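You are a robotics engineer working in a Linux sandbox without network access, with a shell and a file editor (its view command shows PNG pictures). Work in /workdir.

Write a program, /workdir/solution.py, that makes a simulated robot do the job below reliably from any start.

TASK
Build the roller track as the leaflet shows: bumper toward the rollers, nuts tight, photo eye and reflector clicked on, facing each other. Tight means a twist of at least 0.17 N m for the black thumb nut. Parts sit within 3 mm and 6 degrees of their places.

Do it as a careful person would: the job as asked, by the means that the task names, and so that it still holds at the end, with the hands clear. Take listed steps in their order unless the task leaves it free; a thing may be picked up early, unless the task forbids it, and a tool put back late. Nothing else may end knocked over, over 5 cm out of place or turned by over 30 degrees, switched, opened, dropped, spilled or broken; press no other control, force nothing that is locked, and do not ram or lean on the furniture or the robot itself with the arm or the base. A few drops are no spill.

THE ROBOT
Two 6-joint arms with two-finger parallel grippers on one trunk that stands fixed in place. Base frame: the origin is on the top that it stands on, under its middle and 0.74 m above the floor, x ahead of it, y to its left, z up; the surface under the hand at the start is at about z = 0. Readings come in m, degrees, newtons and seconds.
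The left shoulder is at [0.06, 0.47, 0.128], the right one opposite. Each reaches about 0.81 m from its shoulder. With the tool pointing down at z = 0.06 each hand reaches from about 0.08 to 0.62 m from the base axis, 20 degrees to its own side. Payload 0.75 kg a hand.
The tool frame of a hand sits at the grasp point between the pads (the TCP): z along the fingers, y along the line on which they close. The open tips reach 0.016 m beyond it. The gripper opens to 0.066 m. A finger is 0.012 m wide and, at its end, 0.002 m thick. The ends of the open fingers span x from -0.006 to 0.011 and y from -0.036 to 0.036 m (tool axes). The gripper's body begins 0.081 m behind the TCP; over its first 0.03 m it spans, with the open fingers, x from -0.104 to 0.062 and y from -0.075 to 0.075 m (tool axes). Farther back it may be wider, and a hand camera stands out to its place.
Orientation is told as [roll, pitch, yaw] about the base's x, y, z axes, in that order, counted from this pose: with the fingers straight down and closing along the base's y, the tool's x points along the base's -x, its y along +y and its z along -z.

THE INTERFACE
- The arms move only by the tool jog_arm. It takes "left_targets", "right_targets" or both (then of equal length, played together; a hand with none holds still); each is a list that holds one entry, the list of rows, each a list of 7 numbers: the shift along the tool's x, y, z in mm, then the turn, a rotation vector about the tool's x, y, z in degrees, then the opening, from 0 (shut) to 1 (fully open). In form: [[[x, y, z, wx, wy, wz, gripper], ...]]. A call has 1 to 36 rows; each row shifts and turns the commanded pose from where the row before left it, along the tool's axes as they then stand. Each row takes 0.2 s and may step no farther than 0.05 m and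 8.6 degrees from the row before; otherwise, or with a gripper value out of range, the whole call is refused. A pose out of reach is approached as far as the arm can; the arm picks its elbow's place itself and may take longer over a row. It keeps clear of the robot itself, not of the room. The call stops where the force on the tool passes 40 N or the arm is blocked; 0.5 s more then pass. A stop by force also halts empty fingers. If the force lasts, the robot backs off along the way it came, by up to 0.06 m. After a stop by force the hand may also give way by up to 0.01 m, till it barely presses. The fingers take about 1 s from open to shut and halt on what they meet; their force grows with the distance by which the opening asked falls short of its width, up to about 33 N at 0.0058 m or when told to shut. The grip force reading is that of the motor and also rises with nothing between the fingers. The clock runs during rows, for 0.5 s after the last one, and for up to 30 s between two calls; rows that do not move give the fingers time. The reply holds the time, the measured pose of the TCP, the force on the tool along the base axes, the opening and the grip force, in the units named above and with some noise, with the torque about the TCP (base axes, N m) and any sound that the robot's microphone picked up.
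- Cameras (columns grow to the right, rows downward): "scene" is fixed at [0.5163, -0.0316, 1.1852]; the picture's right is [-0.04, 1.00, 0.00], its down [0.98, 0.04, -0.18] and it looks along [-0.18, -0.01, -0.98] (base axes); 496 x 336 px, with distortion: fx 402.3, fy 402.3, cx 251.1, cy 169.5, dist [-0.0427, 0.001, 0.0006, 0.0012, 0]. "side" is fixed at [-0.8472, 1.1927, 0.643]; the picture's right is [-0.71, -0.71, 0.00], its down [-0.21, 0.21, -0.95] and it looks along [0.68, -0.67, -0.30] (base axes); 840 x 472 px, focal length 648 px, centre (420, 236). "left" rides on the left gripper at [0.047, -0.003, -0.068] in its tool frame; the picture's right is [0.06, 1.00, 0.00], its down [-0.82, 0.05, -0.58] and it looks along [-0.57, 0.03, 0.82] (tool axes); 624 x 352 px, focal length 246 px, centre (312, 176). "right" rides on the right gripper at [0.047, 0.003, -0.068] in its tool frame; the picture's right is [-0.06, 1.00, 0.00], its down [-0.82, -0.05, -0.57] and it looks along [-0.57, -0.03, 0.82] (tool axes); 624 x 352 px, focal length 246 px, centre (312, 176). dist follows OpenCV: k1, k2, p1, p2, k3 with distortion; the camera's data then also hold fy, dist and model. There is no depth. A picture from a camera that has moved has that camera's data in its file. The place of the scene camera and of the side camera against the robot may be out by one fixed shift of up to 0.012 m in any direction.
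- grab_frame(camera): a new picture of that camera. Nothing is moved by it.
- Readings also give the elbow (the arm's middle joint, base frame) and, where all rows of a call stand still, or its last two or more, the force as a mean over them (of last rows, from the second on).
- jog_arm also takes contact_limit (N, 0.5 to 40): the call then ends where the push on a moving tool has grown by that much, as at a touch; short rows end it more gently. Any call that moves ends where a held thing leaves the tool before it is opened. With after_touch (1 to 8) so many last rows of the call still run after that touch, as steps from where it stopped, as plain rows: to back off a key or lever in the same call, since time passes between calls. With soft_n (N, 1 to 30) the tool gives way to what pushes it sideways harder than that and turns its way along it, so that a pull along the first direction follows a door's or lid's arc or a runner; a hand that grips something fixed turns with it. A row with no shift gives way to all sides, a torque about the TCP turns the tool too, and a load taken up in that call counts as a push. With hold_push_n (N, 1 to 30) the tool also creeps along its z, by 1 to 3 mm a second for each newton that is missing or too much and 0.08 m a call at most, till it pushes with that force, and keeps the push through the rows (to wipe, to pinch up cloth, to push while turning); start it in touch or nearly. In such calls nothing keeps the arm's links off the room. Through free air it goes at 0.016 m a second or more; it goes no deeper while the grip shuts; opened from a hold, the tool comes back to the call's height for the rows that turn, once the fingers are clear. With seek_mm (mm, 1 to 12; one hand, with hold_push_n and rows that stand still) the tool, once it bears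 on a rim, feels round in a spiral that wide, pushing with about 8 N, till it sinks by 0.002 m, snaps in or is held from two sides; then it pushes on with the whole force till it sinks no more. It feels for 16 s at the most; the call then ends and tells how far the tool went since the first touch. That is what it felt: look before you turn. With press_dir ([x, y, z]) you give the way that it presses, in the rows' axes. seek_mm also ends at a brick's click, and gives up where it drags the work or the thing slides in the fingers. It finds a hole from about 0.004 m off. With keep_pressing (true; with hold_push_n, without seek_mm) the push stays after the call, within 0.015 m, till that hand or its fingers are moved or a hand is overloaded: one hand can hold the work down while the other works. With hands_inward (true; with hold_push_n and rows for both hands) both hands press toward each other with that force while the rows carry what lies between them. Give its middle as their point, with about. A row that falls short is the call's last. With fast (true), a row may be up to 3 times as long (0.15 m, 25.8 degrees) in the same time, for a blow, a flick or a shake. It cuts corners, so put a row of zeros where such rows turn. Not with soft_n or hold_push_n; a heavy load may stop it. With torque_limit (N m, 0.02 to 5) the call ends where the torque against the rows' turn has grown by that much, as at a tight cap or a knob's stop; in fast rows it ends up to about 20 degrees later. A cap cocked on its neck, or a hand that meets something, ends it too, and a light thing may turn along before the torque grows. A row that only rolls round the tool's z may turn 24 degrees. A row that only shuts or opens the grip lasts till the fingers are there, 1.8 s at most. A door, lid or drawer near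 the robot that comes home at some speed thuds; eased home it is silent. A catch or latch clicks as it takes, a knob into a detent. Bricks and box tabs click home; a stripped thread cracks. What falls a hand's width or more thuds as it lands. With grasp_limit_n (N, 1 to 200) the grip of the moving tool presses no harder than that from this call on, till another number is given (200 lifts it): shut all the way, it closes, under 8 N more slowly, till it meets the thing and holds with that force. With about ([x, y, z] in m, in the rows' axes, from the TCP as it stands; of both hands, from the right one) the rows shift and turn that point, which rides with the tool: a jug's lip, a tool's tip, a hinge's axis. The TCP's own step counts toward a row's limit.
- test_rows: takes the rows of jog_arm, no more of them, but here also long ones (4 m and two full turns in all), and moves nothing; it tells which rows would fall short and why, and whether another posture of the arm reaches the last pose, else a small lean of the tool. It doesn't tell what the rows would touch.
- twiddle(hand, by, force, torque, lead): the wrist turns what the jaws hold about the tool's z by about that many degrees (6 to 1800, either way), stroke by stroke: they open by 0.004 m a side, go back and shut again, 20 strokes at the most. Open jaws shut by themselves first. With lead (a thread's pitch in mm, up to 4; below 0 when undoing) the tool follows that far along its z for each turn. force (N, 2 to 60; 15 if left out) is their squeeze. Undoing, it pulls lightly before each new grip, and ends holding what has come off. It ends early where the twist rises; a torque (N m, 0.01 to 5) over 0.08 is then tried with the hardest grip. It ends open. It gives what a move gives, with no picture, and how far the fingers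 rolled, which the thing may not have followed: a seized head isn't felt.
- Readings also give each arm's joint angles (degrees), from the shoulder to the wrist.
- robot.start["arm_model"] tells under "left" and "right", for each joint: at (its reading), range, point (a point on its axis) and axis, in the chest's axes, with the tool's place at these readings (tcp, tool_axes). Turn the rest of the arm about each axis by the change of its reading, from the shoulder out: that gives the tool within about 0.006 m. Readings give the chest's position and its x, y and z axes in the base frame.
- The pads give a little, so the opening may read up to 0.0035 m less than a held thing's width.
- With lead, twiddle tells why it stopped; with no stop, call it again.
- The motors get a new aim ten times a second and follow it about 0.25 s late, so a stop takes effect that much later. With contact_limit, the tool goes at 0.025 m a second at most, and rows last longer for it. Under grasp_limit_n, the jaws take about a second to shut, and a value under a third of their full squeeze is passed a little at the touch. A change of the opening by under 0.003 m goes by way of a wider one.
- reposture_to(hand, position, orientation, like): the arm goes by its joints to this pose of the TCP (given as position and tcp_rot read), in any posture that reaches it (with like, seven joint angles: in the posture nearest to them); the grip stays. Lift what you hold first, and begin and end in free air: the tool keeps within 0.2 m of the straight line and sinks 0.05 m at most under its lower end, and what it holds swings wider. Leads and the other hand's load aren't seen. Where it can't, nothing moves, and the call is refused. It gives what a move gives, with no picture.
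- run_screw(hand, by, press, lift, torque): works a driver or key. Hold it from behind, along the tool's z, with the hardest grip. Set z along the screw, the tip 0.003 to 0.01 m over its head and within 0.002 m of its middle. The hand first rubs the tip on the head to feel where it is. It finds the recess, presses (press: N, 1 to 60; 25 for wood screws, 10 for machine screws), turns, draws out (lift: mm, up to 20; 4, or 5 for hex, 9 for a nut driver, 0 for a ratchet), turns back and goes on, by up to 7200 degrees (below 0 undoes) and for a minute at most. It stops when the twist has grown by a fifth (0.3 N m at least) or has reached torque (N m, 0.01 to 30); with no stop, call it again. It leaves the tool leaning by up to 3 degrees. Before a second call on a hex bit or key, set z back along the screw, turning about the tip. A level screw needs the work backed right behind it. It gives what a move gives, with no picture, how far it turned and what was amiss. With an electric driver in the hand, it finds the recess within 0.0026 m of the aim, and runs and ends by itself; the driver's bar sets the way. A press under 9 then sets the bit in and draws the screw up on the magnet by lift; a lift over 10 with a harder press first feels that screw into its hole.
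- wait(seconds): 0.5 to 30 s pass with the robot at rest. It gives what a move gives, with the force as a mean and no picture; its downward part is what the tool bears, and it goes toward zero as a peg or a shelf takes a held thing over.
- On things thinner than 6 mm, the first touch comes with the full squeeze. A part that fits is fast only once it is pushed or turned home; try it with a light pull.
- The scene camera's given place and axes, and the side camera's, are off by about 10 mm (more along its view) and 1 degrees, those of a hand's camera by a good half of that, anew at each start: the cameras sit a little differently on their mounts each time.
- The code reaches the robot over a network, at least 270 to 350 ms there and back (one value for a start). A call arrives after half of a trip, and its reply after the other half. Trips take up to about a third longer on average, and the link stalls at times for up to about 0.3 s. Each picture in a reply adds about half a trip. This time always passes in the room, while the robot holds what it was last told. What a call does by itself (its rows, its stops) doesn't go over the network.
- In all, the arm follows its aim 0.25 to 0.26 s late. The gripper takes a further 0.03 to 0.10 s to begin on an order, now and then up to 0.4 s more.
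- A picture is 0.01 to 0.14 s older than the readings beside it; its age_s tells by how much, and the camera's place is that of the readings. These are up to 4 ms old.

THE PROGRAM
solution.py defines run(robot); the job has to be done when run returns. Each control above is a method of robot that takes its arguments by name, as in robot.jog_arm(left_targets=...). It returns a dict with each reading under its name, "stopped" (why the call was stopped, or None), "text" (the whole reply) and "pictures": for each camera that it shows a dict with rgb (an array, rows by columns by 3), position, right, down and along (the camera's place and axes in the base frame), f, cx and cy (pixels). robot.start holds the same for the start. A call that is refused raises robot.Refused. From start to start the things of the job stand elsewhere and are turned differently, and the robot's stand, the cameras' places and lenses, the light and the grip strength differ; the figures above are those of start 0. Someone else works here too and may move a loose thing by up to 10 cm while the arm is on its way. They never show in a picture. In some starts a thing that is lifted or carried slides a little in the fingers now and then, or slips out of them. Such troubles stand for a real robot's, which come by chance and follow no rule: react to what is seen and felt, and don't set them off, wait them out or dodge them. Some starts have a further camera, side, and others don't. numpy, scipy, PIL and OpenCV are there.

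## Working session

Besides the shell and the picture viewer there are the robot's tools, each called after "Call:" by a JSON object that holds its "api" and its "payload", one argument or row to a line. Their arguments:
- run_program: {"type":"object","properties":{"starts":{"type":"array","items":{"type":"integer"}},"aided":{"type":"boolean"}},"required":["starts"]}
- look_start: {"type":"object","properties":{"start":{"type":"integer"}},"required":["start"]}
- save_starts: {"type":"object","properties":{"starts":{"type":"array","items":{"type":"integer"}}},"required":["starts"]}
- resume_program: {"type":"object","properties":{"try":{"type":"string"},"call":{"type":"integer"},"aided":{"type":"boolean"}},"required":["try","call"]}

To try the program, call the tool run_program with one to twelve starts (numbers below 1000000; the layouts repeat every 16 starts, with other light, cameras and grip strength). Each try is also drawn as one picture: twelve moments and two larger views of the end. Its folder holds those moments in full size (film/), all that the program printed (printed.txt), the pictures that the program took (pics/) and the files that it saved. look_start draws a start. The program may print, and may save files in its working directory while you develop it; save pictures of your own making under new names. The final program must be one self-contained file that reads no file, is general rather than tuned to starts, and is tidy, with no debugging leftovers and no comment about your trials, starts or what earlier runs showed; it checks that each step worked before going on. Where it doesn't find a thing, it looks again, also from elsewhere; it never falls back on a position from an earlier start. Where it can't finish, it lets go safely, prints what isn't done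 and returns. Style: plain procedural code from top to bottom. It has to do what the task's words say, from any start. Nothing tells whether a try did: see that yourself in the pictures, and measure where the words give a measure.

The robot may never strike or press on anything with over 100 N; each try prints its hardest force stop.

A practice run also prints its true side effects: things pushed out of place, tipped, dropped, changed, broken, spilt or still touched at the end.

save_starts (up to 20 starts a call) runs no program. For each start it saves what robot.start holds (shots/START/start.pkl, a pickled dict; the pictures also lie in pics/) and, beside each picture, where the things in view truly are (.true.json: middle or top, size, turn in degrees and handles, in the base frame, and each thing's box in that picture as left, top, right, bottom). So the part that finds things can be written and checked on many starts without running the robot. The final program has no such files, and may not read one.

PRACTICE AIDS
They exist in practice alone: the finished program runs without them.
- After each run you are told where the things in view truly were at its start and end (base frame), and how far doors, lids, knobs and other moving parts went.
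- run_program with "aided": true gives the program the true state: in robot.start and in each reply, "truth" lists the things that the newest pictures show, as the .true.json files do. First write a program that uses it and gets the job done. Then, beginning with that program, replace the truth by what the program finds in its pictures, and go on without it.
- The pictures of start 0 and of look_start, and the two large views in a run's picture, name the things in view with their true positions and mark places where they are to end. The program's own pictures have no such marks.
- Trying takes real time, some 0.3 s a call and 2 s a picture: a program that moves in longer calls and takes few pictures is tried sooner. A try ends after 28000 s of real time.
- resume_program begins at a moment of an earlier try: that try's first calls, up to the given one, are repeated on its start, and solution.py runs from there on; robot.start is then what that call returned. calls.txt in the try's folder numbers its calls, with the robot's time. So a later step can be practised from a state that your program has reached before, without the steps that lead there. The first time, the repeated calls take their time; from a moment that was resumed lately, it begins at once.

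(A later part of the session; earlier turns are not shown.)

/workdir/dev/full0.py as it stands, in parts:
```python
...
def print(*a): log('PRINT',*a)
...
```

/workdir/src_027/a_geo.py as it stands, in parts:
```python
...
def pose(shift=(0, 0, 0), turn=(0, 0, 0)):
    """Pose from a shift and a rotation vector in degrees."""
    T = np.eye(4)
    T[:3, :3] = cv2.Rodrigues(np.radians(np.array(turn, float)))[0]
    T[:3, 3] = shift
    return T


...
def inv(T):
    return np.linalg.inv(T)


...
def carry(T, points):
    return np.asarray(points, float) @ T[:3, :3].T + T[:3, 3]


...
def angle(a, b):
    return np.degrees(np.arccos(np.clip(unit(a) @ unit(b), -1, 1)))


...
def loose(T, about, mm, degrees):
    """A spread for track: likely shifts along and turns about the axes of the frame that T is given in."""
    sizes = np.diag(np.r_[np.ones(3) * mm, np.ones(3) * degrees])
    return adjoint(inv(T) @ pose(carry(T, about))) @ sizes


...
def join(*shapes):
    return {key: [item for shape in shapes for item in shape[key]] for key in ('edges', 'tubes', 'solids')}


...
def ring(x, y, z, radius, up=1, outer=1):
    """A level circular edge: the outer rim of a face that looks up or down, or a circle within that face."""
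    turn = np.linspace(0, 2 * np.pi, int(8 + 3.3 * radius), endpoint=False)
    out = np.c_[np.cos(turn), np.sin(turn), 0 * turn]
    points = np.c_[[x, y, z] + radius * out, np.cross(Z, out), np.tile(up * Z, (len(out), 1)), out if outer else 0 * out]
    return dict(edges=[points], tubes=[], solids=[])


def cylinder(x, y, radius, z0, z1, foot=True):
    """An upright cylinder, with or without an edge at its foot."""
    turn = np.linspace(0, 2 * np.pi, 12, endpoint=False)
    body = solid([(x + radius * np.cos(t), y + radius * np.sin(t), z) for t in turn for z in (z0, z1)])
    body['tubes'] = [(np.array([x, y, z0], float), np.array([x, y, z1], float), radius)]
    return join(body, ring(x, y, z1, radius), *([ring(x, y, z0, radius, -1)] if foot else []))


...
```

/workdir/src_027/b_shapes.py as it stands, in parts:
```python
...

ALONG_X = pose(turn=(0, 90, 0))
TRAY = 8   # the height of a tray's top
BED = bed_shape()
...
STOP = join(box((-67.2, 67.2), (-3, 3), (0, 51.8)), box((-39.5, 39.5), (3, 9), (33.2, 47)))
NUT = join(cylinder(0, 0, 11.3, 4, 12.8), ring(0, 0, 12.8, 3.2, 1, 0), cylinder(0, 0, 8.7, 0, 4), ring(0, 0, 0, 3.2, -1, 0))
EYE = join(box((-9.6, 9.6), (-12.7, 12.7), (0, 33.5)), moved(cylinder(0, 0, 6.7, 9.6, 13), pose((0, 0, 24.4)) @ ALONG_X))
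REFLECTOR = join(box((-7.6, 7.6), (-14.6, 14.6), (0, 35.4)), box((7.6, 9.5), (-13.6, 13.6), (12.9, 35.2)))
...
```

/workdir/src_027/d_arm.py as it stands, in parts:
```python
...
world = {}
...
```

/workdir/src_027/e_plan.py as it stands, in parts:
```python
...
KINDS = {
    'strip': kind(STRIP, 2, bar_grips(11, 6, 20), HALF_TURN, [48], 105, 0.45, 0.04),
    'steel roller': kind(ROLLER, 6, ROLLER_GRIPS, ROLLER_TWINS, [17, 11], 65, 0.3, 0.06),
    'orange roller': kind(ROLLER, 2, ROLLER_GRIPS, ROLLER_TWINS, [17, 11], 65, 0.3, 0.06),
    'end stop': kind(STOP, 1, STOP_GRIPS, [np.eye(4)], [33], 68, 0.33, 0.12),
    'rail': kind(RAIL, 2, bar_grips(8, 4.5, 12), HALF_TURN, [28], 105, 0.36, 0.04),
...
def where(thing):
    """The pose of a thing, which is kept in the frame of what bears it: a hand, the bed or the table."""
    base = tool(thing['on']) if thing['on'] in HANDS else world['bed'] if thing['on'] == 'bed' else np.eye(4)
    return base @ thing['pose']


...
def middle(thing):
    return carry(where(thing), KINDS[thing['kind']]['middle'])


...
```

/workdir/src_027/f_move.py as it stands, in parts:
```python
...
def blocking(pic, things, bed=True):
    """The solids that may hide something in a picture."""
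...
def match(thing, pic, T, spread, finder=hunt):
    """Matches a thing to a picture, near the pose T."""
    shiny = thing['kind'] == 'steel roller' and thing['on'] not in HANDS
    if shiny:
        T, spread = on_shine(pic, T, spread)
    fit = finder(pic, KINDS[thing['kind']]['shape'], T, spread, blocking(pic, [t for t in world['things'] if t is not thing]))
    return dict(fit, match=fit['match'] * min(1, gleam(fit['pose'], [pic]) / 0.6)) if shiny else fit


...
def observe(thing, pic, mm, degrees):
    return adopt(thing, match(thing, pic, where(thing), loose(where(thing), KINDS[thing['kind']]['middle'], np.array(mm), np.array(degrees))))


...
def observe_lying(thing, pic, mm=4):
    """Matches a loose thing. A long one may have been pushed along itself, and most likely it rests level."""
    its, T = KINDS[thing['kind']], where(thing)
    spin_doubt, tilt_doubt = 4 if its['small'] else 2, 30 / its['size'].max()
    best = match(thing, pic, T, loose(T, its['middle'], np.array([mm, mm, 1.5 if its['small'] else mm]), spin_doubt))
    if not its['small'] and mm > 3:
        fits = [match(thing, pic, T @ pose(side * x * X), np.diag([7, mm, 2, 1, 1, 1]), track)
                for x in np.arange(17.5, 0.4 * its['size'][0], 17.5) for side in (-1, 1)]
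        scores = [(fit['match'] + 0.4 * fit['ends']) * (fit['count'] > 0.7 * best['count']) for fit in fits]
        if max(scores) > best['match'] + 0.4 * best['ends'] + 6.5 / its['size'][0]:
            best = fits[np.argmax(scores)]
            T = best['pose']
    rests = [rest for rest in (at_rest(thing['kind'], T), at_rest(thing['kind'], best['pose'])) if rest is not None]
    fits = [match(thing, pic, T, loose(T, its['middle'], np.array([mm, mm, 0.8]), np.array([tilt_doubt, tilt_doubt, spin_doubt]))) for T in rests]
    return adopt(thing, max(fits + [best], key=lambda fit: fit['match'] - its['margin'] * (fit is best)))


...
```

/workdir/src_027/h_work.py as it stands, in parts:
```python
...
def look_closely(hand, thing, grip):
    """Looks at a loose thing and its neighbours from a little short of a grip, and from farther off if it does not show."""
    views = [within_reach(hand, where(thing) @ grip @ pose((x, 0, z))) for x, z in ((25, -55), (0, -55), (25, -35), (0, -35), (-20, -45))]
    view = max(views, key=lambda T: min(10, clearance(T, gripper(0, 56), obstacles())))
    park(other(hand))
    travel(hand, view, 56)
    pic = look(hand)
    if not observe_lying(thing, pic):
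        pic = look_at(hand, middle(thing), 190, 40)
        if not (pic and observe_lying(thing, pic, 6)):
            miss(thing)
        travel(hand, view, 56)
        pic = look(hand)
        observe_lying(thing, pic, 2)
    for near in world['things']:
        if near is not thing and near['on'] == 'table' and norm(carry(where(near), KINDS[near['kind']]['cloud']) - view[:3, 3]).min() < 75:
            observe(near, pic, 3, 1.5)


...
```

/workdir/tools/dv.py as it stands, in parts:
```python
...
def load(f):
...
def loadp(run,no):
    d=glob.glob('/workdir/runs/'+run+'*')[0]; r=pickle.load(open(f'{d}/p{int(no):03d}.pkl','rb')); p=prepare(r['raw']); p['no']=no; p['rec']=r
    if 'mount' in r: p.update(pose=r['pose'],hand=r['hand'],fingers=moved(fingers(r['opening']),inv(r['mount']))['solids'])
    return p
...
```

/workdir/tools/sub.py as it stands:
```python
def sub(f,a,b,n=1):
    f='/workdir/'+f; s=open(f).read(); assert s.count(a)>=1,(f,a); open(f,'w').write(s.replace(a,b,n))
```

```bash
cd /workdir; python - <<'EOF'
exec(open('tools/sub.py').read())
sub('src/b_shapes.py', """NUT = join(cylinder(0, 0, 11.3, 4, 12.8), ring(0, 0, 12.8, 3.2, 1, 0), cylinder(0, 0, 8.7, 0, 4), ring(0, 0, 0, 3.2, -1, 0))
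""", """NUT = nut_shape(11.3)
NUT_FACE = nut_shape(10.9)   # from straight above, a nut shows by its shiny face, without the dark ribs around it
""")
sub('src/b_shapes.py', """ALONG_X = pose(turn=(0, 90, 0))
""", """def nut_shape(radius):
    return join(cylinder(0, 0, radius, 4, 12.8), ring(0, 0, 12.8, 3.2, 1, 0), cylinder(0, 0, 8.7, 0, 4), ring(0, 0, 0, 3.2, -1, 0))


ALONG_X = pose(turn=(0, 90, 0))
""")
sub('src/f_move.py', """    fit = finder(pic, KINDS[thing['kind']]['shape'], T, spread, blocking(pic, [t for t in world['things'] if t is not thing]))
""", """    face_on = thing['kind'] == 'nut' and angle(carry(inv(T), pic['pose'][:3, 3]), Z) < 12
    fit = finder(pic, NUT_FACE if face_on else KINDS[thing['kind']]['shape'], T, spread, blocking(pic, [t for t in world['things'] if t is not thing]))
""")
sub('src/f_move.py', """    its, T = KINDS[thing['kind']], where(thing)
    spin_doubt, tilt_doubt""", """    its, T = KINDS[thing['kind']], where(thing)
    if thing['kind'] == 'nut':   # how large it looks depends on the light, and does not tell how high it lies
        return observe(thing, pic, (mm, mm, 0.5), 2)
    spin_doubt, tilt_doubt""")
sub('src/h_work.py', """            observe(near, pic, 3, 1.5)
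""", """            observe(near, pic, (3, 3, 0.5 if KINDS[near['kind']]['small'] else 3), 1.5)
""")
EOF
cat > dev/nuttop3.py <<'EOF'
exec(open('/workdir/tools/dv.py').read())
rows=[]
world.update(things=[],bed=pose(-999*Z))
for d in sorted(glob.glob('/workdir/runs/02[456]_start*')):
    for f in sorted(glob.glob(d+'/p[0-9]*.pkl')):
        r=pickle.load(open(f,'rb'))
        fs=[x for x in r['fits'] if x['name']=='NUT']
        if not fs or any(x['name']=='BED' for x in r['fits']) or r['fits'][0]['name']!='NUT' or not 50<r['opening']<60: continue
        P=r['pose']@fs[0]['prior']
        if P[2,3]>20: continue
        p=loadp(os.path.basename(d),r['no']); p.pop('hand'); t=dict(kind='nut',on='table',pose=P)
        f=match(t,p,P,loose(P,KINDS['nut']['middle'],np.array([4,4,.5]),2)); ok=observe_lying(t,p)
        old=max(fs[:3],key=lambda x:x['match']); O=r['pose']@old['view']
        rows.append((angle(carry(inv(P),p['pose'][:3,3]),Z),f"{os.path.basename(d)} {r['no']} ok {ok} m{f['match']:.2f} (old {old['match']:.2f}) z{P[2,3]:4.1f} shift {(middle(t)-carry(P,KINDS['nut']['middle'])).round(1)} tilt {angle(t['pose'][:3,2],P[:3,2]):.1f} vs old top {(carry(t['pose'],12.8*Z)-carry(O,12.8*Z)).round(1)}"))
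for a,t in sorted(rows): print(f'{a:4.1f}',t)
EOF
python dev/nuttop3.py
```

```text
 1.6 026_start122 179 ok True m0.86 (old 0.73) z 0.0 shift [ 0.7  1.1 -0.1] tilt 0.1 vs old top [0.1 0.  2.2]
 1.7 025_start120 172 ok True m0.78 (old 0.62) z 0.0 shift [ 0.6  0.6 -0.2] tilt 0.2 vs old top [ 0.  -0.6  0.1]
 1.9 026_start123 179 ok True m0.86 (old 0.62) z 0.0 shift [ 0.8  0.3 -0.1] tilt 0.1 vs old top [ 0.2 -0.1  1.1]
 2.2 026_start119 196 ok True m0.80 (old 0.54) z 0.0 shift [ 0.2 -0.9 -0.1] tilt 0.2 vs old top [-0.3  0.6 -0. ]
 2.8 025_start111 167 ok True m0.79 (old 0.69) z 0.0 shift [-0.2  0.8 -0. ] tilt 0.1 vs old top [0.1 0.1 2. ]
 3.0 026_start119 212 ok True m0.81 (old 0.57) z 8.0 shift [-0.2 -0.2 -0.2] tilt 0.3 vs old top [-0.   0.2  1.2]
 3.8 026_start136 181 ok True m0.75 (old 0.66) z 0.0 shift [ 0.9  1.6 -0.2] tilt 0.3 vs old top [ 0.  -0.5  0.5]
 4.7 025_start115 164 ok True m0.85 (old 0.63) z 0.0 shift [-0.3 -0.3 -0.1] tilt 0.2 vs old top [ 0.3 -0.3 -0. ]
 5.1 026_start133 179 ok True m0.67 (old 0.71) z-0.1 shift [ 0.8 -0.1 -0. ] tilt 0.0 vs old top [ 0.5  0.2 -0.1]
 6.0 025_start111 184 ok True m0.73 (old 0.62) z 8.0 shift [-0.2  0.7 -0.1] tilt 0.2 vs old top [ 0.1 -0.5 -0.2]
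 6.6 026_start130 197 ok True m0.89 (old 0.91) z 5.2 shift [ 1.  -0.7  0.1] tilt 0.4 vs old top [-0.3 -0.5  4.9]
 6.7 026_start130 202 ok True m0.95 (old 0.85) z 8.0 shift [ 0.2  0.7 -0.1] tilt 0.1 vs old top [ 0.2 -0.3  2.2]
 6.8 026_start125 186 ok True m0.91 (old 0.74) z 8.0 shift [-0.5  0.4 -0.1] tilt 0.3 vs old top [-0.3 -0.   1.7]
 6.8 026_start130 198 ok True m0.55 (old 0.88) z 0.4 shift [-0.1  0.1  0.2] tilt 0.9 vs old top [ 0.1  0.1 -0.6]
 7.0 025_start116 169 ok True m0.73 (old 0.60) z 8.0 shift [-0.3  0.9 -0.1] tilt 1.4 vs old top [-0.2 -0.3 -0.3]
 7.2 025_start114 186 ok True m0.61 (old 0.47) z 8.0 shift [-0.5  0.5 -0.1] tilt 1.3 vs old top [-0.3 -0.2  0. ]
 7.2 026_start121 193 ok True m0.84 (old 0.66) z 0.0 shift [-0.5 -0.6 -0.1] tilt 0.1 vs old top [-0.5 -0.   0.2]
 8.0 025_start118 136 ok True m0.81 (old 0.72) z 0.0 shift [-0.6  0.6 -0.1] tilt 0.4 vs old top [-0.3 -0.1  1.7]
 8.5 025_start120 156 ok True m0.72 (old 0.65) z 0.0 shift [ 1.1  1.3 -0.1] tilt 0.3 vs old top [0.4 0.  0.4]
12.0 025_start118 172 ok True m0.74 (old 0.79) z 8.0 shift [ 0.5 -0.1 -0.1] tilt 1.1 vs old top [-0.  -0.2  0.7]
12.0 025_start114 170 ok True m0.51 (old 0.59) z 8.0 shift [-0.5  0.6 -0. ] tilt 0.9 vs old top [0.3 0.4 1. ]
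12.1 026_start125 169 ok True m0.64 (old 0.70) z 0.0 shift [1.  0.9 0. ] tilt 1.5 vs old top [-0.4  0.  -0.3]
12.3 026_start130 181 ok True m0.63 (old 0.76) z 8.0 shift [ 0.4  1.5 -0.2] tilt 2.2 vs old top [0.3 0.3 1.3]
12.4 026_start128 168 ok True m0.62 (old 0.81) z 0.0 shift [ 1.4 -0.1 -0.1] tilt 2.1 vs old top [0.5 0.3 1.6]
12.5 026_start121 177 ok True m0.63 (old 0.70) z 0.0 shift [0.4 0.5 0. ] tilt 1.0 vs old top [-0.2 -0.3  0.1]
12.8 025_start115 188 ok True m0.53 (old 0.53) z 4.4 shift [ 0.1  0.1 -0. ] tilt 0.1 vs old top [0.1 0.  0.1]
12.9 025_start110 194 ok True m0.66 (old 0.77) z 8.0 shift [-0.4  0.1 -0.1] tilt 2.5 vs old top [0.2 0.3 1.3]
13.3 025_start110 178 ok True m0.57 (old 0.69) z 0.0 shift [ 0.7 -0.3  0. ] tilt 0.6 vs old top [ 0.1  0.1 -0.3]
13.3 025_start113 181 ok True m0.69 (old 0.71) z 0.0 shift [-0.1  0.3 -0.2] tilt 2.6 vs old top [0.3 0.1 0.3]
13.5 025_start112 146 ok True m0.65 (old 0.72) z 0.0 shift [-0.3 -1.1 -0.1] tilt 2.0 vs old top [-0.2  0.1  1. ]
13.6 026_start133 162 ok True m0.60 (old 0.62) z 0.0 shift [0.4 0.5 0.1] tilt 0.6 vs old top [ 0.   0.  -0.4]
13.7 025_start117 182 ok True m0.57 (old 0.63) z 2.2 shift [-0.7 -0.3 -0. ] tilt 0.4 vs old top [-0.1  0.1 -0.2]
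14.5 025_start117 164 ok True m0.66 (old 0.72) z 0.0 shift [-0.4  0.4 -0.1] tilt 1.7 vs old top [-0.2 -0.1  0.8]
14.5 026_start124 199 ok True m0.66 (old 0.73) z 8.0 shift [ 1.1  0.2 -0.1] tilt 2.1 vs old top [-0.  -0.2  1.1]
15.0 026_start124 217 ok True m0.67 (old 0.68) z 8.0 shift [-0.   0.7  0. ] tilt 1.3 vs old top [-0.2  0.2  0.1]
15.1 025_start112 180 ok True m0.68 (old 0.71) z 0.0 shift [ 0.5 -0.5 -0.2] tilt 2.4 vs old top [ 0.1 -0.2  0.7]
15.7 025_start111 134 ok True m0.65 (old 0.66) z 0.0 shift [-0.6  0.6  0. ] tilt 1.3 vs old top [0.  0.2 0.1]
16.1 025_start110 144 ok True m0.68 (old 0.69) z 0.0 shift [ 0.3 -0.2 -0. ] tilt 1.6 vs old top [-0.1  0.   0.3]
16.2 025_start113 197 ok True m0.65 (old 0.69) z 8.0 shift [0.3 0.5 0.1] tilt 1.3 vs old top [ 0.1  0.  -0.6]
16.3 025_start116 152 ok True m0.64 (old 0.64) z 8.0 shift [-0.3  1.1  0. ] tilt 1.2 vs old top [ 0.   0.3 -0.3]
16.6 025_start116 136 ok True m0.60 (old 0.69) z 0.0 shift [ 0.1 -0.8 -0.1] tilt 1.8 vs old top [-0.1 -0.3  1.2]
16.6 026_start121 140 ok True m0.51 (old 0.53) z 0.0 shift [0.4 0.4 0. ] tilt 0.5 vs old top [-0.   0.  -0.1]
16.8 026_start130 142 ok True m0.71 (old 0.74) z 0.0 shift [ 0.1  0.4 -0. ] tilt 1.3 vs old top [-0.1  0.1  0.2]
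17.1 025_start114 130 ok True m0.54 (old 0.57) z 0.0 shift [-0.9 -0.9  0. ] tilt 0.3 vs old top [ 0.  -0.2 -0.4]
17.3 026_start128 135 ok True m0.65 (old 0.68) z 0.0 shift [-0.6  0.6  0.1] tilt 1.0 vs old top [ 0.3  0.1 -1. ]
17.8 025_start118 191 ok True m0.59 (old 0.64) z 5.9 shift [-0.6 -1.5 -0. ] tilt 0.9 vs old top [-0.1 -0.3 -0.7]
17.9 026_start122 147 ok True m0.67 (old 0.70) z 0.0 shift [ 0.  -0.4  0.1] tilt 0.6 vs old top [ 0.2  0.1 -0.7]
20.3 026_start123 146 ok True m0.66 (old 0.69) z 0.0 shift [-0.5 -0.5  0.1] tilt 0.7 vs old top [ 0.  -0.1 -0.4]
21.2 026_start123 162 ok True m0.68 (old 0.69) z 0.0 shift [-0.1 -0.4  0.2] tilt 0.3 vs old top [ 0.4  0.1 -1. ]
23.1 025_start112 196 ok True m0.64 (old 0.67) z 8.0 shift [ 0.6 -0.7  0.1] tilt 0.8 vs old top [ 0.2  0.  -0.3]
23.9 025_start117 144 ok True m0.57 (old 0.59) z 8.0 shift [ 1.3  0.9 -0.1] tilt 1.7 vs old top [0.2 0.  0.2]
24.2 025_start112 164 ok True m0.63 (old 0.69) z 8.0 shift [0.2 0.4 0.2] tilt 0.1 vs old top [ 0.4  0.4 -1.3]
24.5 026_start133 146 ok True m0.51 (old 0.52) z 8.0 shift [-0.4  1.   0. ] tilt 0.3 vs old top [ 0.  -0.  -0.1]
24.9 025_start111 151 ok True m0.62 (old 0.64) z 0.0 shift [-0.1  0.5  0.1] tilt 0.7 vs old top [-0.1  0.3 -0.7]
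25.4 026_start124 164 ok True m0.62 (old 0.65) z 0.0 shift [ 1.6 -0.7 -0.1] tilt 1.9 vs old top [0.  0.1 0.2]
25.4 025_start115 132 ok True m0.63 (old 0.65) z 0.0 shift [-0.4  0.4  0.1] tilt 0.4 vs old top [-0.2  0.4 -0.9]
25.5 025_start110 162 ok True m0.55 (old 0.56) z 8.0 shift [ 0.5 -1.1 -0.1] tilt 1.2 vs old top [-0.1 -0.1  0.3]
25.5 026_start121 159 ok True m0.54 (old 0.56) z 8.0 shift [-0.2  0.3  0.1] tilt 1.1 vs old top [-0.  -0.1 -0. ]
25.7 026_start125 151 ok True m0.57 (old 0.60) z 8.0 shift [0. 1. 0.] tilt 1.2 vs old top [-0.   0.  -0.2]
25.7 025_start113 164 ok True m0.51 (old 0.58) z 8.0 shift [1.  0.8 0.1] tilt 0.6 vs old top [ 0.3  0.7 -1.8]
26.1 025_start116 185 ok True m0.59 (old 0.58) z 2.2 shift [ 0.5 -1.2 -0. ] tilt 0.3 vs old top [ 0.   0.  -0.1]
26.1 026_start125 134 ok True m0.62 (old 0.62) z 0.0 shift [-0.2 -0.2  0.1] tilt 1.0 vs old top [-0.1 -0.3 -0.6]
26.1 026_start130 159 ok True m0.66 (old 0.69) z 8.0 shift [-1.3 -0.2  0.2] tilt 0.5 vs old top [ 0.3  0.3 -0.8]
26.2 026_start119 164 ok True m0.65 (old 0.66) z 0.0 shift [ 0.2 -0.1  0.1] tilt 0.4 vs old top [ 0.2  0.  -0.4]
26.2 026_start128 184 ok True m0.64 (old 0.69) z 8.0 shift [ 0.5 -0.   0.2] tilt 0.4 vs old top [ 0.6  0.1 -1.1]
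26.3 026_start119 180 ok True m0.63 (old 0.68) z 0.0 shift [0.6 0.2 0.2] tilt 0.8 vs old top [ 0.6  0.1 -1. ]
26.3 026_start128 152 ok True m0.64 (old 0.70) z 8.0 shift [-0.7 -0.3  0.2] tilt 0.5 vs old top [ 0.5  0.4 -1.3]
26.3 026_start136 165 ok True m0.58 (old 0.60) z 8.0 shift [ 0.7 -2.1  0. ] tilt 0.7 vs old top [-0.1 -0.  -0.1]
26.4 025_start115 148 ok True m0.67 (old 0.72) z 0.0 shift [-0.6 -0.4  0.2] tilt 0.7 vs old top [ 0.5  0.  -0.9]
26.8 025_start118 156 ok True m0.60 (old 0.66) z 0.0 shift [-0.4 -0.1  0.2] tilt 0.4 vs old top [ 0.6  0.4 -1.3]
26.9 025_start114 153 ok True m0.61 (old 0.63) z 8.0 shift [-0.5 -0.7  0.1] tilt 0.6 vs old top [ 0.1  0.1 -0.3]
26.9 025_start120 140 ok True m0.49 (old 0.52) z 8.0 shift [ 1.7 -1.6 -0. ] tilt 1.2 vs old top [0.4 0.2 0.3]
27.4 025_start117 202 ok True m0.70 (old 0.74) z11.3 shift [-1.7 -0.1  0.3] tilt 1.8 vs old top [-0.7 -0.5 -0.4]
27.4 026_start122 163 ok True m0.70 (old 0.72) z 8.0 shift [-1.  -0.3  0.2] tilt 1.1 vs old top [ 0.4  0.2 -0.8]
27.7 026_start133 203 ok True m0.66 (old 0.73) z11.3 shift [-0.1  0.5  0.3] tilt 1.4 vs old top [-1.3 -0.8 -0.9]
34.1 026_start124 183 ok True m0.59 (old 0.66) z 0.0 shift [-0.3 -1.   0.3] tilt 0.8 vs old top [ 1.1  0.4 -1.7]
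34.2 025_start113 148 ok True m0.46 (old 0.47) z 0.0 shift [-0.2 -0.   0.1] tilt 1.1 vs old top [ 0.  -0.1 -0.1]
35.8 026_start136 146 ok True m0.67 (old 0.73) z 0.0 shift [-2.4  0.9  0.2] tilt 0.2 vs old top [ 0.8  0.2 -1.2]
36.0 026_start136 198 ok True m0.59 (old 0.63) z 8.0 shift [-1.9 -0.5  0.1] tilt 1.0 vs old top [ 0.9 -0.2 -1.2]
36.9 025_start120 189 ok True m0.60 (old 0.63) z 8.0 shift [-1.   1.   0.2] tilt 1.2 vs old top [ 0.6 -0.1 -0.8]
36.9 026_start122 195 ok True m0.54 (old 0.61) z 8.0 shift [ 1.3 -1.   0.1] tilt 0.5 vs old top [-0.7  0.7 -1.4]
48.4 026_start123 195 ok True m0.66 (old 0.71) z 0.0 shift [ 1.5 -0.4  0.2] tilt 1.1 vs old top [-0.8  0.1 -0.7]
92.8 026_start133 201 ok True m0.42 (old 0.42) z11.3 shift [0.7 0.3 0. ] tilt 0.3 vs old top [-0.   0.  -0.1]
103.3 025_start117 200 ok True m0.47 (old 0.48) z11.3 shift [-0.5  0.4  0.1] tilt 0.7 vs old top [-0.3 -0.1 -0.5]
```

```bash
cd /workdir; ls; cmp solution.py solution_027.py && echo same; diff -r src src_027; wc -l src/*.py solution.py
```

```text
dev
pics
runs
shots
solution.py
solution_027.py
src
src_021
src_022
src_023
src_024
src_025
src_026
src_027
start0
tools
v
same
diff -r src/b_shapes.py src_027/b_shapes.py
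47,50d46
< def nut_shape(radius):
<     return join(cylinder(0, 0, radius, 4, 12.8), ring(0, 0, 12.8, 3.2, 1, 0), cylinder(0, 0, 8.7, 0, 4), ring(0, 0, 0, 3.2, -1, 0))
< 
< 
58,59c54
< NUT = nut_shape(11.3)
< NUT_FACE = nut_shape(10.9)   # from straight above, a nut shows by its shiny face, without the dark ribs around it
---
> NUT = join(cylinder(0, 0, 11.3, 4, 12.8), ring(0, 0, 12.8, 3.2, 1, 0), cylinder(0, 0, 8.7, 0, 4), ring(0, 0, 0, 3.2, -1, 0))
diff -r src/f_move.py src_027/f_move.py
73,74c73
<     face_on = thing['kind'] == 'nut' and angle(carry(inv(T), pic['pose'][:3, 3]), Z) < 12
<     fit = finder(pic, NUT_FACE if face_on else KINDS[thing['kind']]['shape'], T, spread, blocking(pic, [t for t in world['things'] if t is not thing]))
---
>     fit = finder(pic, KINDS[thing['kind']]['shape'], T, spread, blocking(pic, [t for t in world['things'] if t is not thing]))
104,105d102
<     if thing['kind'] == 'nut':   # how large it looks depends on the light, and does not tell how high it lies
<         return observe(thing, pic, (mm, mm, 0.5), 2)
diff -r src/h_work.py src_027/h_work.py
56c56
<             observe(near, pic, (3, 3, 0.5 if KINDS[near['kind']]['small'] else 3), 1.5)
---
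>             observe(near, pic, 3, 1.5)
   172 src/a_geo.py
    64 src/b_shapes.py
   233 src/c_see.py
   264 src/d_arm.py
   277 src/e_plan.py
   135 src/f_move.py
   586 src/g_find.py
   487 src/h_work.py
  2193 solution.py
  4411 total
```

```bash
cd /workdir; cat src/h_work.py
```

```text
# ---------------------------------------------------------------- taking, handing over and putting down

def set_grip(hand, opening, **options):
    return play(hand, [arms[hand]['aim']], opening, **options)


def let_go(hand, opening):
    """Opens the fingers and draws them back."""
    set_grip(hand, opening)
    follow(hand, [tool(hand) @ pose(-25 * Z), within_reach(hand, shifted(tool(hand) @ pose(-35 * Z), 15 * Z))], mm=15)


def close_on(way):
    """From a little short of a grip, moves in and closes the fingers unless they are blocked. Tells whether they hold the thing."""
    hand, thing = way['hand'], way['thing']
    grip = where(thing) @ way['grip']
    earlier = sum(norm(T[:3, 3] - grip[:3, 3]) < 30 for T in world['bad_grips'])
    world['bad_grips'].append(grip)
    follow(hand, [grip @ pose(-35 * Z), grip @ pose(-19 * Z)], way['opening'], 15)
    hold_at(hand, grip @ pose(-19 * Z), min(1.5, (way['opening'] - way['width']) / 6), 2.5, 16 * Z)
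    follow(hand, [grip], mm=8, free=False)
    if 1.5 < carry(tool(hand), 16 * Z)[2] - carry(grip, 16 * Z)[2] < 4:
        follow(hand, [shifted(grip, -1 * Z)], free=False)
    log('at grip', unstep(inv(grip) @ tool(hand)))
    if (inv(tool(hand)) @ grip)[2, 3] < 4 + earlier:
        set_grip(hand, 0, grasp_limit_n=200)
    log('closed', arms[hand]['opening'], way['width'])
    if not -4 < arms[hand]['opening'] - way['width'] < 1:
        let_go(hand, way['opening'])
        return False
    world['bad_grips'].pop()
    hand_over(thing, hand)
    squared = between_pads(thing['pose'], inv(way['grip']))
    thing.update(pose=squared, anchor=squared, width=way['width'], k=way['k'])
    return True


def look_closely(hand, thing, grip):
    """Looks at a loose thing and its neighbours from a little short of a grip, and from farther off if it does not show."""
    views = [within_reach(hand, where(thing) @ grip @ pose((x, 0, z))) for x, z in ((25, -55), (0, -55), (25, -35), (0, -35), (-20, -45))]
    view = max(views, key=lambda T: min(10, clearance(T, gripper(0, 56), obstacles())))
    park(other(hand))
    travel(hand, view, 56)
    pic = look(hand)
    if not observe_lying(thing, pic):
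        pic = look_at(hand, middle(thing), 190, 40)
        if not (pic and observe_lying(thing, pic, 6)):
            miss(thing)
        travel(hand, view, 56)
        pic = look(hand)
        observe_lying(thing, pic, 2)
    for near in world['things']:
        if near is not thing and near['on'] == 'table' and norm(carry(where(near), KINDS[near['kind']]['cloud']) - view[:3, 3]).min() < 75:
            observe(near, pic, (3, 3, 0.5 if KINDS[near['kind']]['small'] else 3), 1.5)


def take(way):
    """Picks a thing up as planned. Does not, and tells so, if a close look calls for a new plan."""
    hand, thing = way['hand'], way['thing']
    if thing['tries'] > 2:
        miss(thing)
    before = middle(thing)
    look_closely(hand, thing, way['grip'])
    shift = middle(thing) - before
    thing.update(near=thing['near'] + shift * [1, 1, 0], sure=norm(shift) < 8 or not KINDS[thing['kind']]['small'])
    now = hold(thing, hand, way['k'], obstacles(thing))
    log('hold', now['cost'], now['opening'], shift)
    if norm(shift) > 15 or not thing['sure'] or now['cost'] > way['cost'] + 1:
        return False
    small = KINDS[thing['kind']]['small']
    thing.update(sure=not small, askew=small and at_rest(thing['kind'], where(thing)) is None, tries=thing['tries'] + 1)
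    if not near_bed(middle(thing), 30):
        thing['home'] = [where(thing)]
    if not close_on(now):
        raise Setback(f"the fingers missed the {thing['kind']}")
    thing.update(sure=True, tries=0)
    follow(hand, [shifted(tool(hand), 15 * Z), within_reach(hand, shifted(tool(hand), 55 * Z))], mm=15)
    return True


def pass_across(way):
    """Gives the held thing to the other hand."""
    giver, thing, then = way['hand'], way['thing'], way['then']
    taker = other(giver)
    park(taker)
    travel(giver, way['meeting'] @ inv(thing['pose']))
    observe_held(thing, look(giver))
    travel(taker, where(thing) @ then['grip'] @ pose(-100 * Z), 56)
    follow(taker, [where(thing) @ then['grip'] @ pose(-45 * Z)], mm=25)
    passed = observe(thing, look(taker), 2, 1) and close_on(then)
    if passed:
        let_go(giver, way['width'] + 20)
    thing['pose'] = thing['anchor']
    empty = giver if passed else taker
    follow(empty, [tool(empty) @ pose(-50 * Z)])
    park(empty)
    if not passed:
        thing['jams'] += 1
        raise Setback(f"the other hand did not get the {thing['kind']}")


def set_down(thing, spots):
    """Puts a held thing down at the first of these spots that its hand can reach."""
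    hand, points = thing['on'], obstacles()
    for spot in spots:
        _, end, opening = plan_place(hand, thing, inv(thing['pose']), thing['width'], spot, points, 25)
        if end is not None:
            park(other(hand))
            travel(hand, shifted(end, 25 * Z) @ inv(thing['pose']))
            observe_held(thing, look(hand))
            follow(hand, [shifted(end, height * Z) @ inv(thing['pose']) for height in (15, -3)], mm=5, free=False)
            thing.update(on='table', pose=end, jams=0)
            return let_go(hand, opening)
    raise Setback(f"the {thing['kind']} cannot be put down")


def put_away(thing):
    """Puts a held thing down: where it came from, else flat on a free spot, else as it hangs in the fingers."""
    flat = sorted(free_spots(thing, FACES) + free_spots(thing, FACES, 12), key=lambda spot: -round(spot[2, 2]))
    set_down(thing, thing['home'] * (not thing['askew']) + flat + free_spots(thing, [spin(Y, 180) @ thing['pose']], 12))


def fetch(name, place):
    """Gets a part into a grip that suits its place. One that lies on the bed comes first."""
    for _ in range(6):
        things = list(filter(None, map(held, HANDS)))
        if not things and (world['lost'] is not None or not loose_parts(name)):
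            search_table(name)
        things = things or [t for t in loose_parts(name) if near_bed(middle(t), 10)] or loose_parts(name)
        if not things:
            raise Setback(f'no {name} was found')
        for thing in things:
            if not thing['sure']:
                inspect(thing)
        way = things[0]['jams'] < 2 and plan(things, world['bed'] @ place)
        if not way:
            if things[0]['on'] in HANDS:
                put_away(things[0])
            world['bad_grips'] = []
            lose(things[0], 'has to be looked at and taken anew')
        thing = way['thing']
        log('PLAN', name, way['hand'], way['cost'], 'then' in way, 'spot' in way, middle(thing), 'lean', angle((where(thing) @ way['grip'])[:3, 2], -Z), 'x', way['grip'][0, 3])
        if thing['on'] in HANDS or take(way):
            if 'then' in way:
                pass_across(way)
            if 'spot' not in way:
                return thing
            set_down(thing, [way['spot']])
    raise Setback(f'the {name} could not be brought into the right grip')


# ---------------------------------------------------------------- fitting

def above(thing, end, height, aside=(0, 0, 0)):
    """The tool's pose that holds a thing this high over its place on the bed."""
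    return world['bed'] @ shifted(end, height * Z + aside) @ inv(thing['pose'])


def gaps(thing, end):
    """How far a thing's two key points are from their places, in the bed's axes."""
    keys = KINDS[thing['kind']]['keys']
    return carry(inv(world['bed']) @ where(thing), keys) - carry(end, keys)


def sight_both(thing, hands):
    """Matches the bed and a held thing to a picture from each of these hands."""
    for hand in hands:
        pic = look(hand)
        sight_bed(pic)
        observe_held(thing, pic)


def confirm_bed(pic, free_hand):
    """Matches the bed to a picture. If it is not where it was, looks for it nearby, from higher up, and then everywhere."""
    doubted = world.pop('doubted', False)
    for mm in (0, 5):
        unsettle_bed(mm)
        fit = sight_bed(pic)
        if doubted or fit['count'] < 200 or fit['match'] > 0.3:
            return
    world['doubted'] = True
    unsettle_bed(10)
    pic = look_at(free_hand, world['bed'][:3, 3], 270)
    if not (pic and sight_bed(pic)['match'] > 0.35):
        find_bed(free_hand)
    raise Setback('the bed had to be found anew')


def bring_over(thing, end):
    """Carries a thing to above its place, by way of a pose from which the bed is in plain view."""
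    hand, its = thing['on'], KINDS[thing['kind']]
    height = max(its['rims'][0] + 30, 80 - carry(end, its['cloud'])[:, 2].min())
    aside = unit(carry(inv(world['bed']), SHOULDER[hand]) - end[:3, 3]) * [30, 30, 0]
    park(other(hand))
    travel(hand, above(thing, end, height, aside))
    pic = look(hand)
    confirm_bed(pic, other(hand))
    observe_held(thing, pic)
    follow(hand, [above(thing, end, height), above(thing, end, its['rims'][0] + 7)], mm=20)


def post_watcher(thing):
    """Brings the free hand to where it sees a held thing from the side of the fingers. Gives that hand in a list, if there is room."""
    holder, hand, target = thing['on'], other(thing['on']), middle(thing)
    wrist = links(holder, joints_for(holder, tool(holder)))[3]
    points = np.vstack([carry(tool(holder), gripper_cloud(thing['width'])), carry(wrist, cloud(cylinder(0, 0, 50, -300, 30), 12))])
    points = np.vstack([obstacles(), points, points - 35 * Z])
    for distance in (230, 270, 310):
        view = viewpoint(hand, target - 15 * Z, distance, aside_for(hand, target, tool(holder)[:3, 1]), 55, points)
        if view is not None:
            travel(hand, view, 66)
            return [hand]
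    return []


def feel_in(thing, end, rim, hands):
    """Lowers a thing past a rim, with a small spiral if it comes to rest there. Tells whether it went in."""
    spiral = [0.2 * t * np.array([np.cos(t), np.sin(t), 0]) for t in np.linspace(0, 6 * np.pi, 30)]
    for asides in ([], spiral):
        follow(thing['on'], [above(thing, end, rim - 7, aside) for aside in asides + [0 * Z]], mm=4, free=False)
        sight_both(thing, hands)
        log('wiggled' if asides else 'down', rim, gaps(thing, end).ravel())
        heights = gaps(thing, end)[:, 2]
        if heights.max() < rim - 3 and np.ptp(heights) < 3.5:
            return True
    return False


def thread_in(thing, end):
    """Aims a thing and lowers it until it has started into its place. The other hand watches where one view is not enough."""
    hand, its = thing['on'], KINDS[thing['kind']]
    hands = [hand]
    for attempt in range(3):
        if hands == [hand] and (attempt or thing['jams'] or thing['askew'] or thing['kind'] == 'end stop'):
            hands += post_watcher(thing)
        sight_both(thing, hands)
        hold_at(hand, above(thing, end, its['rims'][0] + 4), 0.6, 2, carry(thing['pose'], its['keys']))
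        log('hover', hands, gaps(thing, end).ravel())
        if all(feel_in(thing, end, rim, hands) for rim in its['rims']):
            return
        unsettle_bed(1)
        follow(hand, [shifted(tool(hand), (its['rims'][0] + 7 - gaps(thing, end)[:, 2].min()) * Z)], mm=5, free=False)
    thing['jams'] += 1
    raise Setback(f"the {thing['kind']} does not go in")


def clicked():
    return world['heard'].rfind('snap') > world['heard'].rfind('pop')


def put(thing, place):
    """Fits a held thing and lets go of it. A nut is left on its thread, the photo eye and the reflector are pushed on until they snap."""
    hand, name = thing['on'], thing['kind']
    _, end, opening = plan_place(hand, thing, inv(thing['pose']), thing['width'], world['bed'] @ place, obstacles())
    if end is None:
        thing['jams'] += 2
        raise Setback(f'the {name} has turned in the fingers')
    end = inv(world['bed']) @ end
    log('place', _, opening, 'lean', angle(above(thing, end, 0)[:3, 2], -Z))
    seat, world['heard'] = shifted(end, THREAD * (name == 'nut') * Z), ''
    bring_over(thing, end)
    thread_in(thing, end)
    for push in range(2, 15 if name in CLICKING else 3, 2):
        if not clicked():
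            follow(hand, [above(thing, seat, -push)], mm=5, free=False)
            log('seated', push, gaps(thing, end).ravel(), arms[hand]['force'])
    if not clicked() and (name in CLICKING or np.abs(gaps(thing, seat)).max() > 5):
        thing['jams'] += 1
        raise Setback(f'the {name} does not go home')
    thing.update(on='bed', pose=seat, place=place, fitter=hand, jams=0)
    let_go(hand, opening)
    park(other(hand))


def sits(thing, seat):
    """Whether a thing is as near to its seat as it can only be when it has gone in."""
    off, turn = gaps(thing, seat), unstep(inv(seat) @ thing['pose'])[3:]
    log('result', off.ravel(), turn)
    if thing['kind'] == 'nut':
        return (np.abs(off + THREAD / 2 * Z) < 3 + THREAD / 2 * Z).all() and norm(turn[:2]) < 10
    if KINDS[thing['kind']]['small']:
        return np.abs(off).max() < 3 and norm(turn[:2]) < 10 and abs(turn[2]) < 6
    return np.abs(off).max() < (5 if 'roller' in thing['kind'] else 3.5)


def check_seat(thing):
    """Looks at a fitted thing, from up to three sides, until it is seen to sit. If it does not, it counts as loose again."""
    hand, seat, seen, its = thing['fitter'], thing['pose'], None, KINDS[thing['kind']]
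    bar, across = thing['kind'] in ('strip', 'rail', 'end stop'), aside_for(hand, middle(thing), where(thing)[:3, 1])
    unsettle_bed(0.5)
    for aside in (across, across + 40, across - 40) if bar else (None, 40, -60):
        pic = look(hand) if aside is None else look_at(hand, middle(thing), 230 if bar else 190, aside, 40 if bar else 7)
        if pic:
            sight_bed(pic)
            near, far = (match(thing, pic, where(thing), loose(where(thing), its['middle'], *spread)) for spread in ((1.5, 1), (6, 4)))
            if adopt(thing, near if near['match'] > max(far['match'] - its['margin'] - 0.2 * clicked(), its['faint']) else far):
                fits, seen, thing['pose'] = sits(thing, seat), where(thing), seat
                if fits and (clicked() or thing['kind'] not in CLICKING):
                    thing['fitter'] = None
                    return
    if seen is None:
        lose(thing, 'is not to be seen in its place')
    thing.update(on='table', pose=seen, place=None)
    raise Setback(f"the {thing['kind']} does not sit in its place")


# ---------------------------------------------------------------- tightening

THREAD = 6.0   # a nut starts on its thread this far above its seat, and sinks 1 mm a turn


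def over_nut(hand, nut, roll, aside=0.0):
    """The pose with the fingertips at a nut's rim and the wrist at this roll. The tool leans only if it must, to reach."""
    T = pose(where(nut)[:3, 3] + 19.5 * Z, 180 * Y)
    short = within_reach(hand, T)[:3, 3] - T[:3, 3]
    T = turned(T, np.degrees(np.cross(Z, short) / 212), carry(T, 12 * Z))
    return T @ spin(Z, roll - joints_for(hand, T)[5]) @ pose(-aside * X)


def plan_strokes(nut):
    """The hand that turns a nut best, and the wrist's rolls between which it stays clear of what stands near."""
    ways, rolls = [], np.arange(-150, 151, 10)
    for hand in HANDS:
        poses = [over_nut(hand, nut, roll) for roll in rolls]
        marks = ''.join(' o'[int(clearance(T, gripper(0, 66), world['fixtures']) > 12)] for T in poses)
        arc = max(marks.split(' '), key=len)
        cost = angle(poses[15][:3, 2], -Z) + min(strain(hand, poses[15]), 9) + 30 / (len(arc) + 0.1)
        ways.append((cost, hand, rolls[marks.index(arc)], rolls[marks.index(arc) + len(arc) - 1]))
    return min(ways)[1:]


def roll_to(hand, roll, **options):
    """Turns the wrist alone."""
    by = roll - joints_for(hand, tool(hand))[5]
    count = int(abs(by) / 22) + 1
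    return play(hand, [arms[hand]['aim'] @ spin(Z, by * (k + 1) / count) for k in range(count)], **options)


def nut_gap(hand, nut, turned_by):
    """How high a nut stands over its seat: as its turns tell, unless a picture clearly says otherwise."""
    gap = max(gaps(nut, nut['place'])[0, 2] - turned_by / 360, 0)
    nut['pose'] = shifted(nut['place'], gap * Z)
    unsettle_bed(0.5)
    pic = look(hand)
    confirm_bed(pic, hand)
    if observe(nut, pic, (0.5, 0.5, 1.2), 0.5):
        log('NUT', gap, gaps(nut, nut['place'])[0])
        gap = np.clip(gap, *(gaps(nut, nut['place'])[0, 2] + np.array([-1.3, 1.3])))
    nut['pose'] = shifted(nut['place'], max(gap, 0) * Z)
    return gap


def grip_nut(hand, nut, T, force):
    hold_at(hand, T, 0.7, 1.5, 12 * Z)
    set_grip(hand, 0, grasp_limit_n=force)
    if not 19 < arms[hand]['opening'] < 27:
        nut['fitter'] = hand
        raise Setback('the fingers missed the nut')


def run_down(hand, nut, first, last):
    """Runs a nut down to near its seat in long strokes, with a grip so light that it slips if the nut gets there."""
    gap = nut_gap(hand, nut, 0)
    for _ in range(3000 // (last - first)):
        if gap < 0.45:
            break
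        arc = min(last - first, 360 * (gap - 0.2))
        grip_nut(hand, nut, over_nut(hand, nut, first), 12)
        stopped = roll_to(hand, first + arc, torque_limit=0.12)['stopped']
        arc = joints_for(hand, tool(hand))[5] - first
        log('ROLLED', arc, stopped, arms[hand]['opening'], gaps(dict(nut, on=hand, pose=pose(19.5 * Z)), nut['place'])[0])
        set_grip(hand, 36)
        roll_to(hand, first)
        gap = nut_gap(hand, nut, arc)
        if stopped and gap < 1.5:
            break


def risen(twists):
    """Whether the twist has risen well above the 0.17 N m that make a nut tight."""
    return twists[-1] >= 0.28 or np.sum(np.array(twists) > 0.21) >= 4


def wrench(hand, nut, first, last, gently):
    """One stroke with a hard grip, in short steps. Gives how far it turned until the nut held against it, else None."""
    roll_to(hand, first)
    roll, twists = first + 10, [0]
    idle = np.clip(follow(hand, [over_nut(hand, nut, roll, 2)])[hand + '_moment'][2], 0, 0.15)
    grip_nut(hand, nut, over_nut(hand, nut, roll, 2), 200)
    while roll < last and not risen(twists):
        roll += 8 if twists[-1] > 0.08 or (gently and len(twists) < 6) else 20
        twists.append(follow(hand, [over_nut(hand, nut, roll, 2)], free=False)[hand + '_moment'][2] - idle)
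    log('HARD', idle, np.array(twists), arms[hand]['opening'], arms[hand]['force'], gaps(dict(nut, on=hand, pose=pose((2, 0, 19.5))), nut['place'])[0])
    gripped, by = arms[hand]['opening'] > 19, roll - first - 10
    set_grip(hand, 36)
    return by if nut_gap(hand, nut, by) < 2 and gripped and risen(twists) else None


def tighten(nut):
    """Runs a nut down and turns it hard. It is tight when it holds against one stroke, and at once against the next."""
    hand, first, last = plan_strokes(nut)
    log('STROKES', hand, first, last)
    if last - first < 60:
        raise Setback('there is no room to turn the nut')
    park(other(hand))
    travel(hand, within_reach(hand, shifted(over_nut(hand, nut, first), 30 * Z)), 40)
    run_down(hand, nut, first, last)
    first, last = np.clip((first + last) // 2 + np.array([-80, 80]), first, last - 20)
    now = None
    for _ in range(3 + 1000 // (last - first)):
        before, now = now, wrench(hand, nut, first, last, gently=now is not None)
        if before and now and now <= 40:
            return let_go(hand, 40)
    raise Setback('the nut does not come tight')


# ---------------------------------------------------------------- the job

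def draw_back():
    """After a setback: lifts low hands out of the work, with empty fingers a little opened."""
    unsettle_bed(1.5)
    for hand in sorted(HANDS, key=lambda hand: held(hand) is not None):
        if tool(hand)[2, 3] < 115:
            if not held(hand):
                set_grip(hand, max(arms[hand]['opening'] + 6, 66 * arms[hand]['grip']))
            follow(hand, [shifted(tool(hand), 20 * Z), within_reach(hand, shifted(tool(hand), (140 - tool(hand)[2, 3]) * Z))], mm=12)


def succeeds(what, action, *arguments):
    try:
        action(*arguments)
        return True
    except (Setback, world['robot'].Refused, ValueError, cv2.error) as why:
        print(f'{what}: {why}')
        return False


def persist(*task):
    """Does a step, and takes it up again after a setback. Tells whether it got done."""
    for _ in range(10):
        if succeeds(*task):
            return True
        succeeds('draw back', draw_back)
    return False


def fitted_at(place):
    return next((thing for thing in world['things'] if thing.get('place') is place), None)


def install(name, place):
    """Fits one part and checks it. After a setback it goes on from where things stand."""
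    if world['overview'].get('place') is not place:
        for hand in HANDS:
            arms[hand]['stops'] = []
        world['overview'] = dict(overview(), place=place)
    if not fitted_at(place):
        put(fetch(name, place), place)
    if fitted_at(place)['fitter']:
        check_seat(fitted_at(place))
    if name == 'nut':
        tighten(fitted_at(place))


def stand_clear():
    for thing in list(filter(None, map(held, HANDS))):
        put_away(thing)
    for hand in HANDS:
        park(hand)


def run(robot):
    """Follows the leaflet's steps in order. Within a step, the places far from the fitting hand come first."""
    begin(robot)
    steps = []
    undone = [] if persist('find the bed', calibrate) else ['everything, as the bed was not found']
    for group in places() if not undone else ():
        hand = 'right' if 'roller' in group[0][0] else 'left'
        group.sort(key=lambda part: -norm((world['bed'] @ part[1])[:3, 3] - SHOULDER[hand]))
        steps += [(f'fit the {name}', install, name, place) for name, place in group]
    while steps and persist(*steps[0]):
        steps.pop(0)
    undone += [what for what, *_ in steps]
    persist('take the hands away', stand_clear)
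    print('Not done: ' + '; '.join(undone) if undone else 'The roller track is built.')
```

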